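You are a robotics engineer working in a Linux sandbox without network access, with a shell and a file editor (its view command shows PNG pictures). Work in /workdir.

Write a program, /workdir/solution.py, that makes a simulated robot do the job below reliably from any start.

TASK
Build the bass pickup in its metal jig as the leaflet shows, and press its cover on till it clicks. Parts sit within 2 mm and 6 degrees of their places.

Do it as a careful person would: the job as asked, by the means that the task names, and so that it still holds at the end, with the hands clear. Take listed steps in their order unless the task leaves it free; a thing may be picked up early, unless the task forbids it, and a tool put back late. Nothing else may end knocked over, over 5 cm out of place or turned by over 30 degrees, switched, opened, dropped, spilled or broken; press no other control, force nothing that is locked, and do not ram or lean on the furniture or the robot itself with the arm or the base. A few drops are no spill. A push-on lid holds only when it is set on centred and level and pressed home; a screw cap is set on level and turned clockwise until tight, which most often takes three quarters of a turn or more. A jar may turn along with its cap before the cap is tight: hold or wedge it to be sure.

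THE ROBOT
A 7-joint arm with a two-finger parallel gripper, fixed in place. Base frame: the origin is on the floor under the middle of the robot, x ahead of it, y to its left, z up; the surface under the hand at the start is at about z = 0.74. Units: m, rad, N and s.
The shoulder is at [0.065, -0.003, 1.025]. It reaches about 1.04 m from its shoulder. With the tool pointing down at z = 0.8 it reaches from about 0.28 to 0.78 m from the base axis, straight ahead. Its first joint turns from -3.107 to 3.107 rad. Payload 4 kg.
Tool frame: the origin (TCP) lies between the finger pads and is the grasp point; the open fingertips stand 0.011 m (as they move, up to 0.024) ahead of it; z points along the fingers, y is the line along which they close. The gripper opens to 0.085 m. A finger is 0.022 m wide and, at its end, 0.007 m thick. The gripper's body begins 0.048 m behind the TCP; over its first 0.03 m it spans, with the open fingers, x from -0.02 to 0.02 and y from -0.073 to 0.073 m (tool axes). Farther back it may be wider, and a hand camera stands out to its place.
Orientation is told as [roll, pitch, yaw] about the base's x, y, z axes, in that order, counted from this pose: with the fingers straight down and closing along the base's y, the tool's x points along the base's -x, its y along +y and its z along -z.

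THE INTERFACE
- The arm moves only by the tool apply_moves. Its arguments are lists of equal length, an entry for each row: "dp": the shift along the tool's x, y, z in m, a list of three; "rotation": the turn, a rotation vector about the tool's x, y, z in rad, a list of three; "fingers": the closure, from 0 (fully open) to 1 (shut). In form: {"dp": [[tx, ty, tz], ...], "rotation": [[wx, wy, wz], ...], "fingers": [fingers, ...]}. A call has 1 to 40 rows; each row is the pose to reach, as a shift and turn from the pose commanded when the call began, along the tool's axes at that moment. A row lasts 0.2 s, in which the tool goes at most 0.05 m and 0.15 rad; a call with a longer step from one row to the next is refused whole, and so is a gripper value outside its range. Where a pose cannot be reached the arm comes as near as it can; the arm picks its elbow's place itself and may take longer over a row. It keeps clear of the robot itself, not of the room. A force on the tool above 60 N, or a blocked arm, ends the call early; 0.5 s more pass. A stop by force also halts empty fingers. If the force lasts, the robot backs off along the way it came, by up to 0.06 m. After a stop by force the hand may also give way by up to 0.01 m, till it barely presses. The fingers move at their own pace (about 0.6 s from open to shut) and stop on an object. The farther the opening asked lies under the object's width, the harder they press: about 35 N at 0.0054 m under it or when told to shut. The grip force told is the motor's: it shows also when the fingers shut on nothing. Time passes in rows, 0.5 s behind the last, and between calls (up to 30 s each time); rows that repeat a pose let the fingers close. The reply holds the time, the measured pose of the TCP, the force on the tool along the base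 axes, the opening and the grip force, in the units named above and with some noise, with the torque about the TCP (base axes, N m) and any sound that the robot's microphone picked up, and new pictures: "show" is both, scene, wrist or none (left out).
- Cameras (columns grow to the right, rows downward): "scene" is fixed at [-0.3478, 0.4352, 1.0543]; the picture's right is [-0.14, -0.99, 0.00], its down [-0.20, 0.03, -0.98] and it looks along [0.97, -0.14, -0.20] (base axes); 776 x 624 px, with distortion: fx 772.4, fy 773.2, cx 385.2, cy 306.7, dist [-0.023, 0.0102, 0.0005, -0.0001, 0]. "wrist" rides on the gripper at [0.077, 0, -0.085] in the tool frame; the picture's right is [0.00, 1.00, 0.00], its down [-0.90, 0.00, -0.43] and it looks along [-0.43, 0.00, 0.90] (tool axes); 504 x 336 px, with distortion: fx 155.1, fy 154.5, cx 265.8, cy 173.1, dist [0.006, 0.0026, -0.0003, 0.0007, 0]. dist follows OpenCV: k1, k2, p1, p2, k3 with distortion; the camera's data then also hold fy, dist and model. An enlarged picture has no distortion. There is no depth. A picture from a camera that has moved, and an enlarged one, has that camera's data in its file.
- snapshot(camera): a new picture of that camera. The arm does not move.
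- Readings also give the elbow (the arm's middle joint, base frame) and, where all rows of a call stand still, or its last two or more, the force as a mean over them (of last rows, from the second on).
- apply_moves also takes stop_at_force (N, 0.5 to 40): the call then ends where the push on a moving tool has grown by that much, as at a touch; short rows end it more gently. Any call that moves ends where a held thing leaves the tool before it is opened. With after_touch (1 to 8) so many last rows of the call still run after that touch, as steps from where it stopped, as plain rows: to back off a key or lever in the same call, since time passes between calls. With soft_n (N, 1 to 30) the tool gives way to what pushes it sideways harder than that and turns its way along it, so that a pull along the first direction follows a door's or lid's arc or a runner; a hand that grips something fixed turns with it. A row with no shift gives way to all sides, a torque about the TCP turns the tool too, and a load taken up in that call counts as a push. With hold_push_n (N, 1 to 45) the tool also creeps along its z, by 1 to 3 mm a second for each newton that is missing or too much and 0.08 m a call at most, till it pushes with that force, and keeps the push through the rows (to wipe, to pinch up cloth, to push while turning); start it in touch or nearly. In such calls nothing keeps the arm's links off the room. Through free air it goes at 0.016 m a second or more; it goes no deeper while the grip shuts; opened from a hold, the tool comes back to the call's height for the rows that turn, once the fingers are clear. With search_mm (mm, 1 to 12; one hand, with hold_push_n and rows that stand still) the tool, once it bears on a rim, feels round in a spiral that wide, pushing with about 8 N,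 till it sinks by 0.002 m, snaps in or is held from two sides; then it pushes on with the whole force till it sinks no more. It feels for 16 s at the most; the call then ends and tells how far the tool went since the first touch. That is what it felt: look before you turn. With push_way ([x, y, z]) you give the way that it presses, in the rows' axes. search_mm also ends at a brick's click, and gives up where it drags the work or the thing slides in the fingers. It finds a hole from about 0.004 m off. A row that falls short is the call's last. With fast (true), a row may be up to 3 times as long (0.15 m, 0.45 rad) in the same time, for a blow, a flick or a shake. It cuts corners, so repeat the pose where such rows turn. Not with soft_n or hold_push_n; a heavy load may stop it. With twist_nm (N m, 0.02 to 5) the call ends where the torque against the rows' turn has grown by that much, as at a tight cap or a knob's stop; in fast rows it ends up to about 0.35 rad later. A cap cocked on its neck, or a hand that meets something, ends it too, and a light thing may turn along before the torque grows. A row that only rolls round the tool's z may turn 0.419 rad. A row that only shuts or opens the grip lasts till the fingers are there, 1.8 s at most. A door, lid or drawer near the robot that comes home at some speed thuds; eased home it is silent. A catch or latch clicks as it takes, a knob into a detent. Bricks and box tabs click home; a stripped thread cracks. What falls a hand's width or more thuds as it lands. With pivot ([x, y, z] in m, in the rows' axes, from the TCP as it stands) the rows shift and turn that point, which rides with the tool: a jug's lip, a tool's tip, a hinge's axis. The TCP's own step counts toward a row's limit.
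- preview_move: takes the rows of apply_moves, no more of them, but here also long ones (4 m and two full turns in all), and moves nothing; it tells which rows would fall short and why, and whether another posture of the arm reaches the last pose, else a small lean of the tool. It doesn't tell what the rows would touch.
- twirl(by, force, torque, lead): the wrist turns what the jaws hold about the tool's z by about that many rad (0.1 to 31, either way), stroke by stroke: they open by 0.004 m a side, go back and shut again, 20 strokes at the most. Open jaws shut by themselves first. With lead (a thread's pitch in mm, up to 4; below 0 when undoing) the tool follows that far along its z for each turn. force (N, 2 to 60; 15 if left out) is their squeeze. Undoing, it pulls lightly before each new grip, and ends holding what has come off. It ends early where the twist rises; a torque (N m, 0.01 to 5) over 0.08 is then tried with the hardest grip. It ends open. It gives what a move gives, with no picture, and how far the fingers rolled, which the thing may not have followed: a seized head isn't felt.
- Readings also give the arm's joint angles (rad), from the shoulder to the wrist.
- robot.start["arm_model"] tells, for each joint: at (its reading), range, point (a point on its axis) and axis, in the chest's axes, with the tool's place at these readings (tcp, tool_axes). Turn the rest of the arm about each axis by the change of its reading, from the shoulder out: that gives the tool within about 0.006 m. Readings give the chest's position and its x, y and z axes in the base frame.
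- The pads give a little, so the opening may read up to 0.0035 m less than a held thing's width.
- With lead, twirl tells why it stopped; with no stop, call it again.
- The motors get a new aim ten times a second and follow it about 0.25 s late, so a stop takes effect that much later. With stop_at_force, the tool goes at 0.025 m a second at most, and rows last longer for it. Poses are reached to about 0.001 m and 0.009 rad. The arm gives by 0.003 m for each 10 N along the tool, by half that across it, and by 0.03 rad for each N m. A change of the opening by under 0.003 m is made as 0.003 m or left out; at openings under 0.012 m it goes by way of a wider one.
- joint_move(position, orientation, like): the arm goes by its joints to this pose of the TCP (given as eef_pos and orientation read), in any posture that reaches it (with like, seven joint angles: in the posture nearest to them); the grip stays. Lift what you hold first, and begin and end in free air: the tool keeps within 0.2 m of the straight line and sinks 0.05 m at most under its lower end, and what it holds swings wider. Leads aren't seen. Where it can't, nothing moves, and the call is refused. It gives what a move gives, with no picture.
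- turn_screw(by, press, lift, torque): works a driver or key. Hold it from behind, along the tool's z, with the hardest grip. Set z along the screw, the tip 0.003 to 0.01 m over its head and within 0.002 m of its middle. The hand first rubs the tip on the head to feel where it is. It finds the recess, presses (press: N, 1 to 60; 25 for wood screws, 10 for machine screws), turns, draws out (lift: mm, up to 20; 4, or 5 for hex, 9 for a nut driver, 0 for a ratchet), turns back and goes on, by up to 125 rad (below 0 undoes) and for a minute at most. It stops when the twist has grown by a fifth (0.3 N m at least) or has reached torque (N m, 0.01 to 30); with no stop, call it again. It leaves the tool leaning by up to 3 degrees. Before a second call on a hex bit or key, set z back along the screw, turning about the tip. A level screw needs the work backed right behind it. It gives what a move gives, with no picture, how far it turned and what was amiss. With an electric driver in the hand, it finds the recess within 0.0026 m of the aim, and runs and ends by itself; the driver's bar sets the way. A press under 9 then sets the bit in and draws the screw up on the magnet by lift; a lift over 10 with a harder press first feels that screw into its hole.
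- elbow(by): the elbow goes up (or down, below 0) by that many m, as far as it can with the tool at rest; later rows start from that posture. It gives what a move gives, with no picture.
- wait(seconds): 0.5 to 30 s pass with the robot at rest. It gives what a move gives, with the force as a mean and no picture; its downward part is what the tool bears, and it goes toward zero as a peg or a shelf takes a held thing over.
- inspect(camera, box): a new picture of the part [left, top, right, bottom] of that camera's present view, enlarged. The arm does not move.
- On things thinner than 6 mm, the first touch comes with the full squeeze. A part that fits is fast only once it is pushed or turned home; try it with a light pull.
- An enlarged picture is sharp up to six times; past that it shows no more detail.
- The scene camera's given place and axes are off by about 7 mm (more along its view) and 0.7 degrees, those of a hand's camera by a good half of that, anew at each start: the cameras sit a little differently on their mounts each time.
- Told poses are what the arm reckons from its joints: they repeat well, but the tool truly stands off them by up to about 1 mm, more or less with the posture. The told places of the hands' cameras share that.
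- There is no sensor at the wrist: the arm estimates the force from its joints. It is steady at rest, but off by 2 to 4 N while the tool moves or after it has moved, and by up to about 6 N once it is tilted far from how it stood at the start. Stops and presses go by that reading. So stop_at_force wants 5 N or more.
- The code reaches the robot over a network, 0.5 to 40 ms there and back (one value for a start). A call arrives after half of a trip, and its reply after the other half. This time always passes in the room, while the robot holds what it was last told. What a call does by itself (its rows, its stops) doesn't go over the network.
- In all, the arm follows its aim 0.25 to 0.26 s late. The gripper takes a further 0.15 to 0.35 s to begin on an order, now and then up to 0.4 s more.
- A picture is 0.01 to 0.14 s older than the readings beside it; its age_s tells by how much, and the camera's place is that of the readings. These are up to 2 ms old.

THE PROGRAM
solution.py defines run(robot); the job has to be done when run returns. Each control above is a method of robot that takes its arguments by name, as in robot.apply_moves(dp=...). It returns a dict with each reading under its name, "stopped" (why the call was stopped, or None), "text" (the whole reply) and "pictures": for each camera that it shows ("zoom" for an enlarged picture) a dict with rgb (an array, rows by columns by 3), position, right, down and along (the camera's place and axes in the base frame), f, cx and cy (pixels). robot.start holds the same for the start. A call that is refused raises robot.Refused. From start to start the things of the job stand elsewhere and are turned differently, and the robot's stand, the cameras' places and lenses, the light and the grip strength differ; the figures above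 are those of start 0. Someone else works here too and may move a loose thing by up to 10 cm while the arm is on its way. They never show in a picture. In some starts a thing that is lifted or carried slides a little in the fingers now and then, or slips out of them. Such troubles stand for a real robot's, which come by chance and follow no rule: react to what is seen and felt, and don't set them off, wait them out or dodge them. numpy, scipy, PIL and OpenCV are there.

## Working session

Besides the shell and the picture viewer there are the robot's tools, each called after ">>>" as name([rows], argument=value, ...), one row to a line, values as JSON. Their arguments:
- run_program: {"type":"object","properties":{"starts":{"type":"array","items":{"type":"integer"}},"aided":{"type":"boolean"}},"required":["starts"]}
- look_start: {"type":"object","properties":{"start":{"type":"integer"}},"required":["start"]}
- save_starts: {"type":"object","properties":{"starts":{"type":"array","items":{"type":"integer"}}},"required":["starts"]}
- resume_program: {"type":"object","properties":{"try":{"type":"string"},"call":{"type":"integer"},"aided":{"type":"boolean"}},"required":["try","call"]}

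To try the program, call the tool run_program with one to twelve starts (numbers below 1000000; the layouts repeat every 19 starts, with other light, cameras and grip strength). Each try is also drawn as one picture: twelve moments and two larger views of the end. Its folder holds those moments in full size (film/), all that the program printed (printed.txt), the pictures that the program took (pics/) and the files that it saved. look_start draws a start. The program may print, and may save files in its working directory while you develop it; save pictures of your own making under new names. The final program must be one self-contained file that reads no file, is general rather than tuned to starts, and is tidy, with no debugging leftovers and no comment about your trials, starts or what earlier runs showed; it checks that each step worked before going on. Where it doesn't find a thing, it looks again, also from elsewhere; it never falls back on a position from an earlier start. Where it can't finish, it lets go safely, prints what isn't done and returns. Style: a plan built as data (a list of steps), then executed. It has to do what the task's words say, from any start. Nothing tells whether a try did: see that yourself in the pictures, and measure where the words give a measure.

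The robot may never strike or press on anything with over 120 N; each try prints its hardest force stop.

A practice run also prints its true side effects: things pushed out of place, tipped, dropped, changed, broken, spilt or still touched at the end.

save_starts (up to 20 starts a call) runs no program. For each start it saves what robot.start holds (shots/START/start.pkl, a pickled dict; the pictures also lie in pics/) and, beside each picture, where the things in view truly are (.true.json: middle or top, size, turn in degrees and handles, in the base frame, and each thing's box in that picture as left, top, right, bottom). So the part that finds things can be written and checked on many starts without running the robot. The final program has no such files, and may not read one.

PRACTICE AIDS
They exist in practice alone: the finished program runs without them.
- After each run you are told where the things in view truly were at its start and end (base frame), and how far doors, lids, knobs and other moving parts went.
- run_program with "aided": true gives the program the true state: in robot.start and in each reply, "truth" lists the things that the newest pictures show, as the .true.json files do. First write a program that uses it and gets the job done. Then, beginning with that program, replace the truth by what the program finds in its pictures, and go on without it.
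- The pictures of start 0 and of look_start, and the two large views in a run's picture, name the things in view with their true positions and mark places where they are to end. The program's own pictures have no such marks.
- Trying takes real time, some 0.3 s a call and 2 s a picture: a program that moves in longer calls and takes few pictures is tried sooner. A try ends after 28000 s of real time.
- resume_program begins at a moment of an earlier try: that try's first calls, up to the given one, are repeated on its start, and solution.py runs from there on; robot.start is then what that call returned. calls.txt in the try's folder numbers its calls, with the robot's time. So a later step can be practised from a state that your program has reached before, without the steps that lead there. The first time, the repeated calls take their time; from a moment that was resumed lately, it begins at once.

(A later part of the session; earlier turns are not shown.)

View /workdir/v/sc0.png

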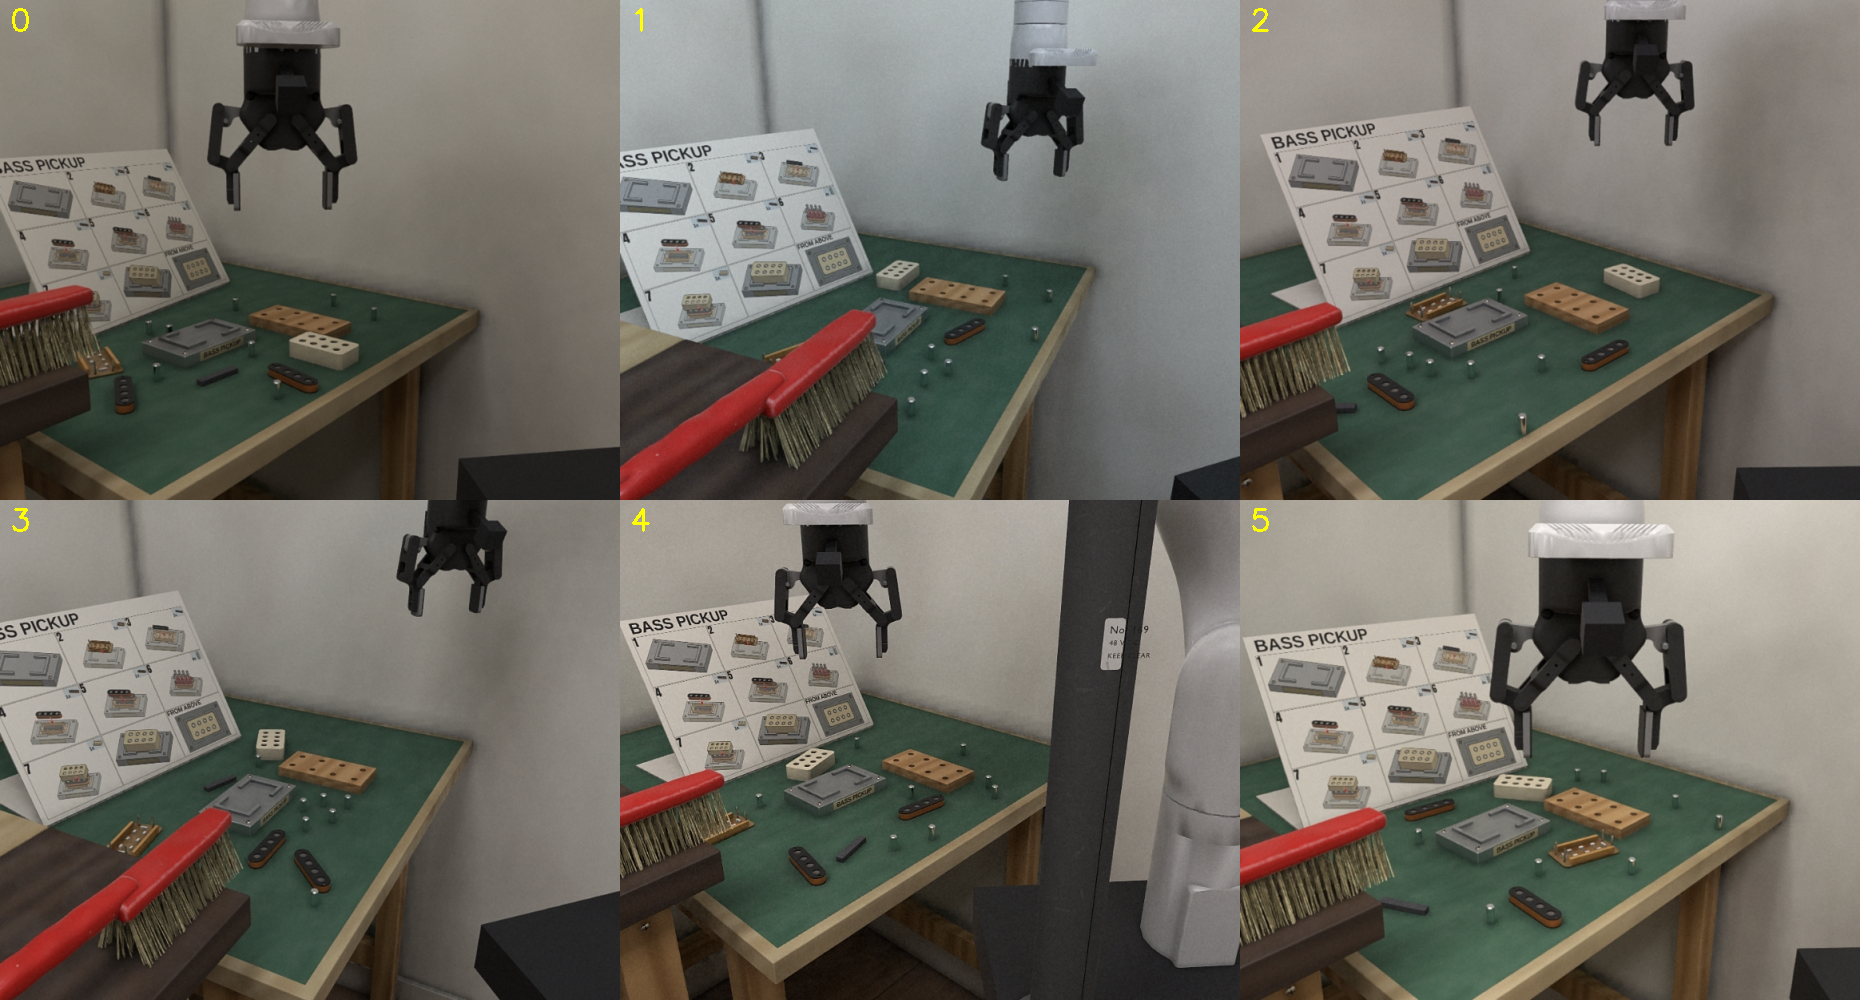

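View /workdir/v/sc1.png

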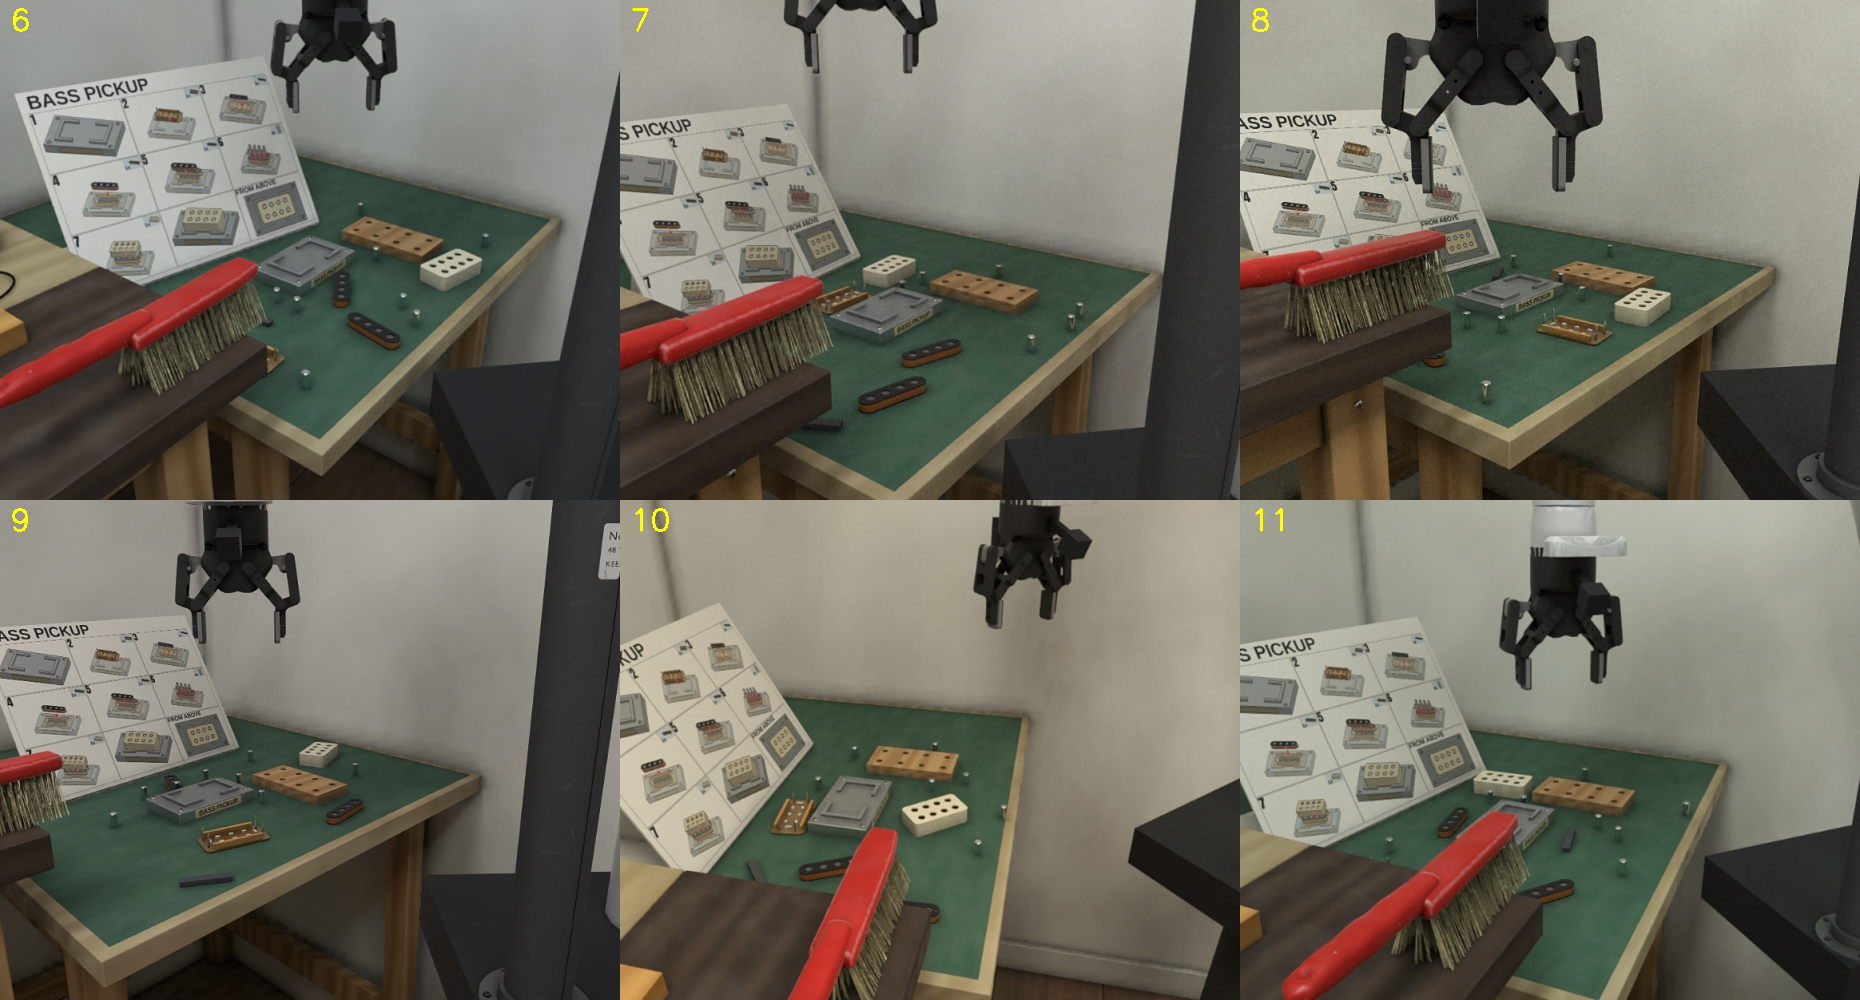

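View /workdir/v/sc2.png

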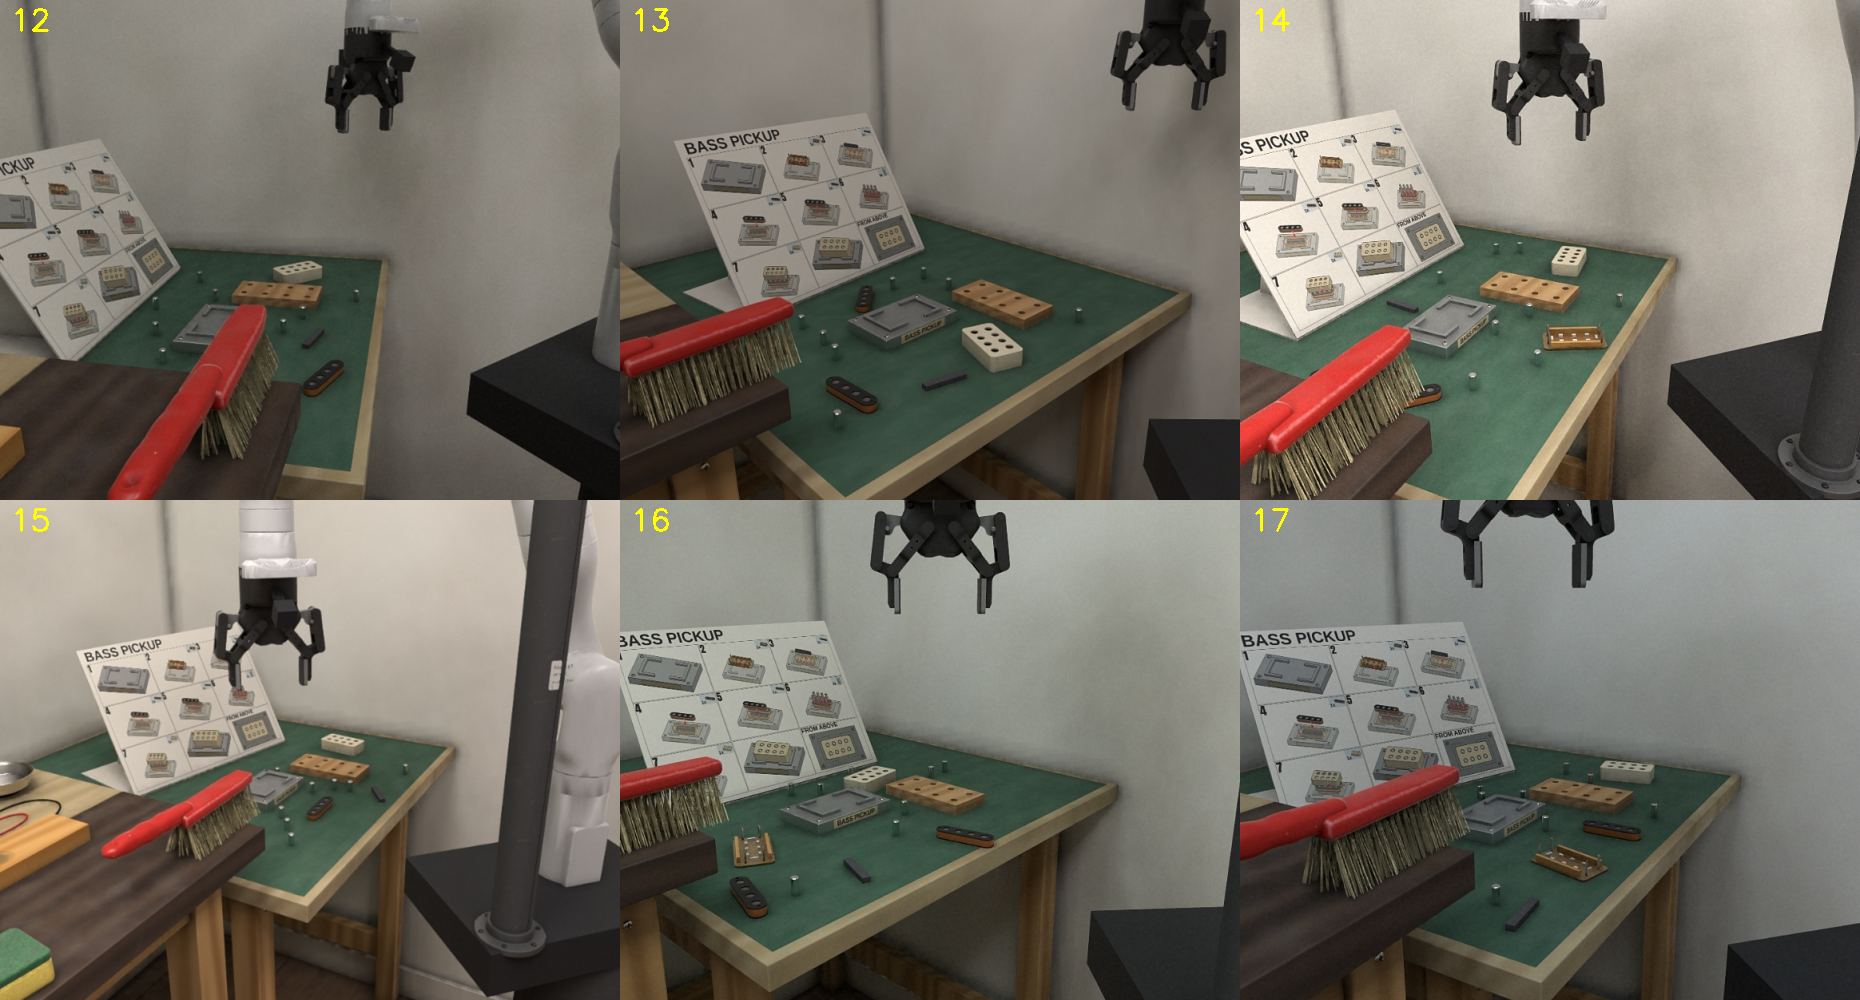

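View /workdir/v/wr.png

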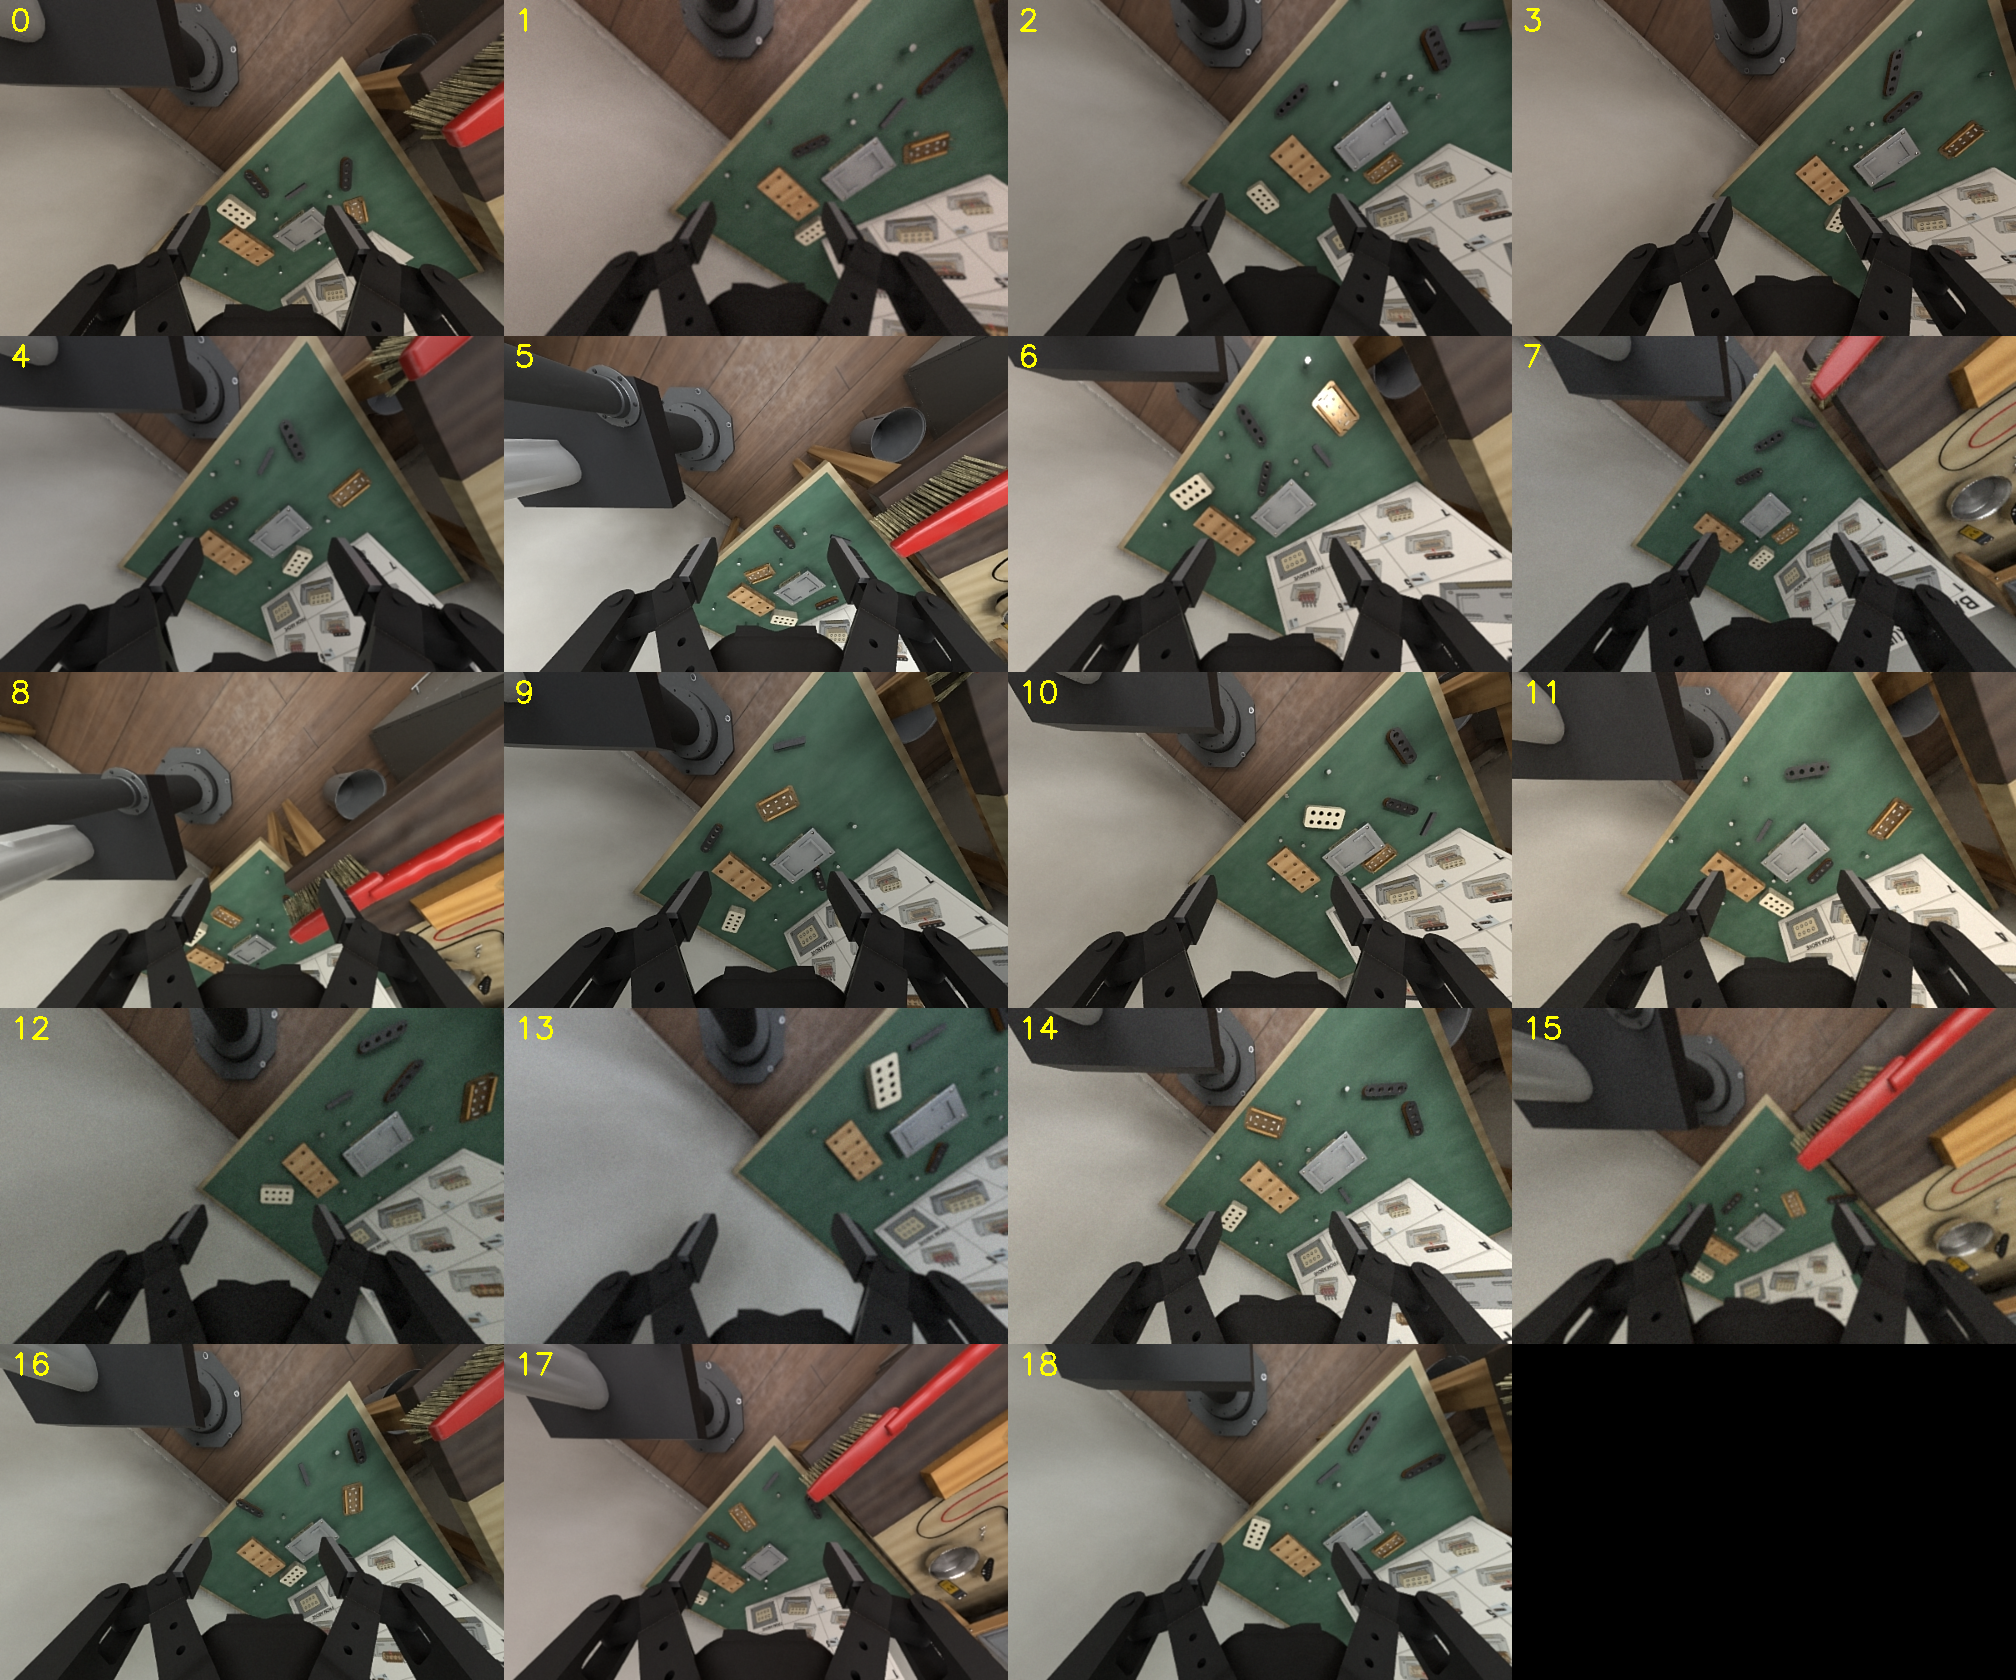

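```bash
cd /workdir; cat > solution.py <<'EOF'
def run(robot):
    boxes=[[10,60,410,360],[40,125,170,215],[150,105,280,195],[250,85,360,165],[60,195,190,285],[180,175,300,265],[280,150,380,230],[95,275,225,365],[205,245,325,325],[290,215,400,300],[310,280,460,375]]
    for b in boxes:
        r=robot.inspect(camera='scene',box=b)
        p=r['pictures']['zoom']
        print({k:(v if k!='rgb' else v.shape) for k,v in p.items()})
    print(r['text'])
    print(robot.start.get('truth'))
EOF
```

```text
(no output)
```

>>> run_program(starts=[6], aided=true)

```text
start 6: the program ran to its end; ended at 1 s after 11 calls; force stops 0; side effects: none; picture: runs/002_start6/film.png
truly, at the start (base frame, m): brass baseplate middle [0.222, 0.434, 0.751], turned -132.0 degrees; grey ferrite bar middle [0.306, 0.419, 0.744], turned 44.0 degrees; wound bobbin middle [0.357, 0.291, 0.746], turned -12.0 degrees; wound bobbin middle [0.248, 0.27, 0.746], turned -146.0 degrees; steel pole piece middle [0.261, 0.21, 0.751], turned -20.0 degrees; steel pole piece middle [0.47, 0.036, 0.751], turned -44.0 degrees; steel pole piece middle [0.315, 0.36, 0.751], turned 19.0 degrees; steel pole piece middle [0.447, 0.221, 0.751], turned -63.0 degrees; steel pole piece middle [0.622, 0.21, 0.751], turned -128.0 degrees; steel pole piece middle [0.155, 0.369, 0.751], turned 141.0 degrees; steel pole piece middle [0.305, 0.217, 0.751], turned 59.0 degrees; steel pole piece middle [0.342, 0.385, 0.751], turned 156.0 degrees; cream bass pickup cover middle [0.385, 0.122, 0.751], turned -58.0 degrees; pole block middle [0.501, 0.183, 0.748], turned -45.0 degrees; hand brush middle [0.05, 0.523, 0.889], turned -43.0 degrees; bass pickup leaflet middle [0.558, 0.518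, 0.873], turned -57.0 degrees
truly, at the end (base frame, m): brass baseplate middle [0.222, 0.434, 0.751], turned -132.0 degrees; grey ferrite bar middle [0.306, 0.419, 0.744], turned 44.0 degrees; wound bobbin middle [0.357, 0.291, 0.746], turned -12.0 degrees; wound bobbin middle [0.248, 0.27, 0.746], turned -146.0 degrees; steel pole piece middle [0.261, 0.21, 0.751], turned -20.0 degrees; steel pole piece middle [0.47, 0.036, 0.751], turned -44.0 degrees; steel pole piece middle [0.315, 0.36, 0.751], turned 19.0 degrees; steel pole piece middle [0.447, 0.221, 0.751], turned -63.0 degrees; steel pole piece middle [0.622, 0.21, 0.751], turned -128.0 degrees; steel pole piece middle [0.155, 0.369, 0.751], turned 141.0 degrees; steel pole piece middle [0.305, 0.217, 0.751], turned 59.0 degrees; steel pole piece middle [0.342, 0.385, 0.751], turned 156.0 degrees; cream bass pickup cover middle [0.385, 0.122, 0.751], turned -58.0 degrees; pole block middle [0.501, 0.183, 0.748], turned -45.0 degrees; hand brush middle [0.05, 0.523, 0.889], turned -43.0 degrees; bass pickup leaflet middle [0.558, 0.518, 0.873], turned -57.0 degrees
.4418]), 'f': 4224.1, 'cx': 388.8, 'cy': 206.8, 'age_s': 0.106, 'rgb': (628, 776, 3)}
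5.17 times; it has an f, cx and cy of its own
[{'name': 'brass baseplate', 'centre': [0.222, 0.434, 0.751], 'size': [0.09, 0.049, 0.022], 'yaw': -132.0, 'tilt': 0, 'foot_top_z': [0.74, 0.762]}, {'name': 'grey ferrite bar', 'centre': [0.306, 0.419, 0.744], 'size': [0.06, 0.011, 0.008], 'yaw': 44.0, 'tilt': 0, 'foot_top_z': [0.74, 0.748]}, {'name': 'wound bobbin', 'centre': [0.357, 0.291, 0.746], 'size': [0.084, 0.021, 0.012], 'yaw': -12.0, 'tilt': 0, 'foot_top_z': [0.74, 0.752]}, {'name': 'wound bobbin', 'centre': [0.248, 0.27, 0.746], 'size': [0.084, 0.021, 0.012], 'yaw': -146.0, 'tilt': 0, 'foot_top_z': [0.74, 0.752]}, {'name': 'steel pole piece', 'centre': [0.261, 0.21, 0.751], 'size': [0.01, 0.01, 0.022], 'yaw': -20.0, 'tilt': 0, 'foot_top_z': [0.74, 0.762]}, {'name': 'steel pole piece', 'centre': [0.47, 0.036, 0.751], 'size': [0.01, 0.01, 0.022], 'yaw': -44.0, 'tilt': 0, 'foot_top_z': [0.74, 0.762]}, {'name': 'steel pole piece', 'centre': [0.315, 0.36, 0.751], 'size': [0.01, 0.01, 0.022], 'yaw': 19.0, 'tilt': 0, 'foot_top_z': [0.74, 0.762]}, {'name': 'steel pole piece', 'centre': [0.447, 0.221, 0.751], 'size': [0.01, 0.01, 0.022], 'yaw': -63.0, 'tilt': 0, 'foot_top_z': [0.74, 0.762]}, {'name': 'steel pole piece', 'centre': [0.622, 0.21, 0.751], 'size': [0.01, 0.01, 0.022], 'yaw': -128.0, 'tilt': 0, 'foot_top_z': [0.74, 0.762]}, {'name': 'steel pole piece', 'centre': [0.155, 0.369, 0.751], 'size': [0.01, 0.01, 0.022], 'yaw': 141.0, 'tilt': 0, 'foot_top_z': [0.74, 0.762]}, {'name': 'steel pole piece', 'centre': [0.305, 0.217, 0.751], 'size': [0.01, 0.01, 0.022], 'yaw': 59.0, 'tilt': 0, 'foot_top_z': [0.74, 0.762]}, {'name': 'steel pole piece', 'centre': [0.342, 0.385, 0.751], 'size': [0.01, 0.01, 0.022], 'yaw': 156.0, 'tilt': 0, 'foot_top_z': [0.74, 0.762]}, {'name': 'cream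 bass pickup cover', 'centre': [0.385, 0.122, 0.751], 'size': [0.09, 0.049, 0.022], 'yaw': -58.0, 'tilt': 0, 'foot_top_z': [0.74, 0.762]}, {'name': 'pole block', 'centre': [0.501, 0.183, 0.748], 'size': [0.072, 0.15, 0.016], 'yaw': -45.0, 'tilt': 0, 'foot_top_z': [0.74, 0.756]}, {'name': 'hand brush', 'centre': [0.05, 0.523, 0.889], 'size': [0.284, 0.036, 0.078], 'yaw': -43.0, 'tilt': 0, 'foot_top_z': [0.85, 0.928], 'handles': [[-0.013, 0.581, 0.913]]}, {'name': 'bass pickup leaflet', 'centre': [0.558, 0.518, 0.873], 'size': [0.42, 0.193, 0.265], 'yaw': -57.0, 'tilt': 0, 'foot_top_z': [0.74, 1.005]}]
```

```bash
cd /workdir; ls runs/002_start6 runs/002_start6/*/; cat runs/002_start6/pics/001*.json; python3 -c "
import cv2,glob,numpy as np
fs=sorted(glob.glob('runs/002_start6/pics/*zoom*.png'))
print(fs)
ims=[cv2.resize(cv2.imread(f),(776,560)) for f in fs[1:]]
cv2.imwrite('v/a.png',np.vstack([np.hstack(ims[0:2]),np.hstack(ims[2:4])]))
cv2.imwrite('v/b.png',np.vstack([np.hstack(ims[4:6]),np.hstack(ims[6:8]),np.hstack(ims[8:10])]))
"
```

```text
runs/002_start6:
calls.txt
film
film.png
pics
printed.txt
solution.py

runs/002_start6/film/:
00_0s.png
01_0s.png
02_0s.png
03_0s.png
04_0s.png
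05_0s.png
06_1s.png
07_1s.png
08_1s.png
09_1s.png
10_1s.png
11_1s.png

runs/002_start6/pics/:
000_scene.json
000_scene.png
000_wrist.json
000_wrist.png
001_zoom.json
001_zoom.png
002_zoom.json
002_zoom.png
003_zoom.json
003_zoom.png
004_zoom.json
004_zoom.png
005_zoom.json
005_zoom.png
006_zoom.json
006_zoom.png
007_zoom.json
007_zoom.png
008_zoom.json
008_zoom.png
009_zoom.json
009_zoom.png
010_zoom.json
010_zoom.png
011_zoom.json
011_zoom.png
{"position": [-0.4276, 0.4338, 1.2195], "right": [-0.1368, -0.9906, 0.0], "down": [-0.4376, 0.0605, -0.8971], "along": [0.8887, -0.1228, -0.4418], "f": 1574.8, "cx": 727.9, "cy": 501.9, "age_s": 0.126}['runs/002_start6/pics/001_zoom.png', 'runs/002_start6/pics/002_zoom.png', 'runs/002_start6/pics/003_zoom.png', 'runs/002_start6/pics/004_zoom.png', 'runs/002_start6/pics/005_zoom.png', 'runs/002_start6/pics/006_zoom.png', 'runs/002_start6/pics/007_zoom.png', 'runs/002_start6/pics/008_zoom.png', 'runs/002_start6/pics/009_zoom.png', 'runs/002_start6/pics/010_zoom.png', 'runs/002_start6/pics/011_zoom.png']
```

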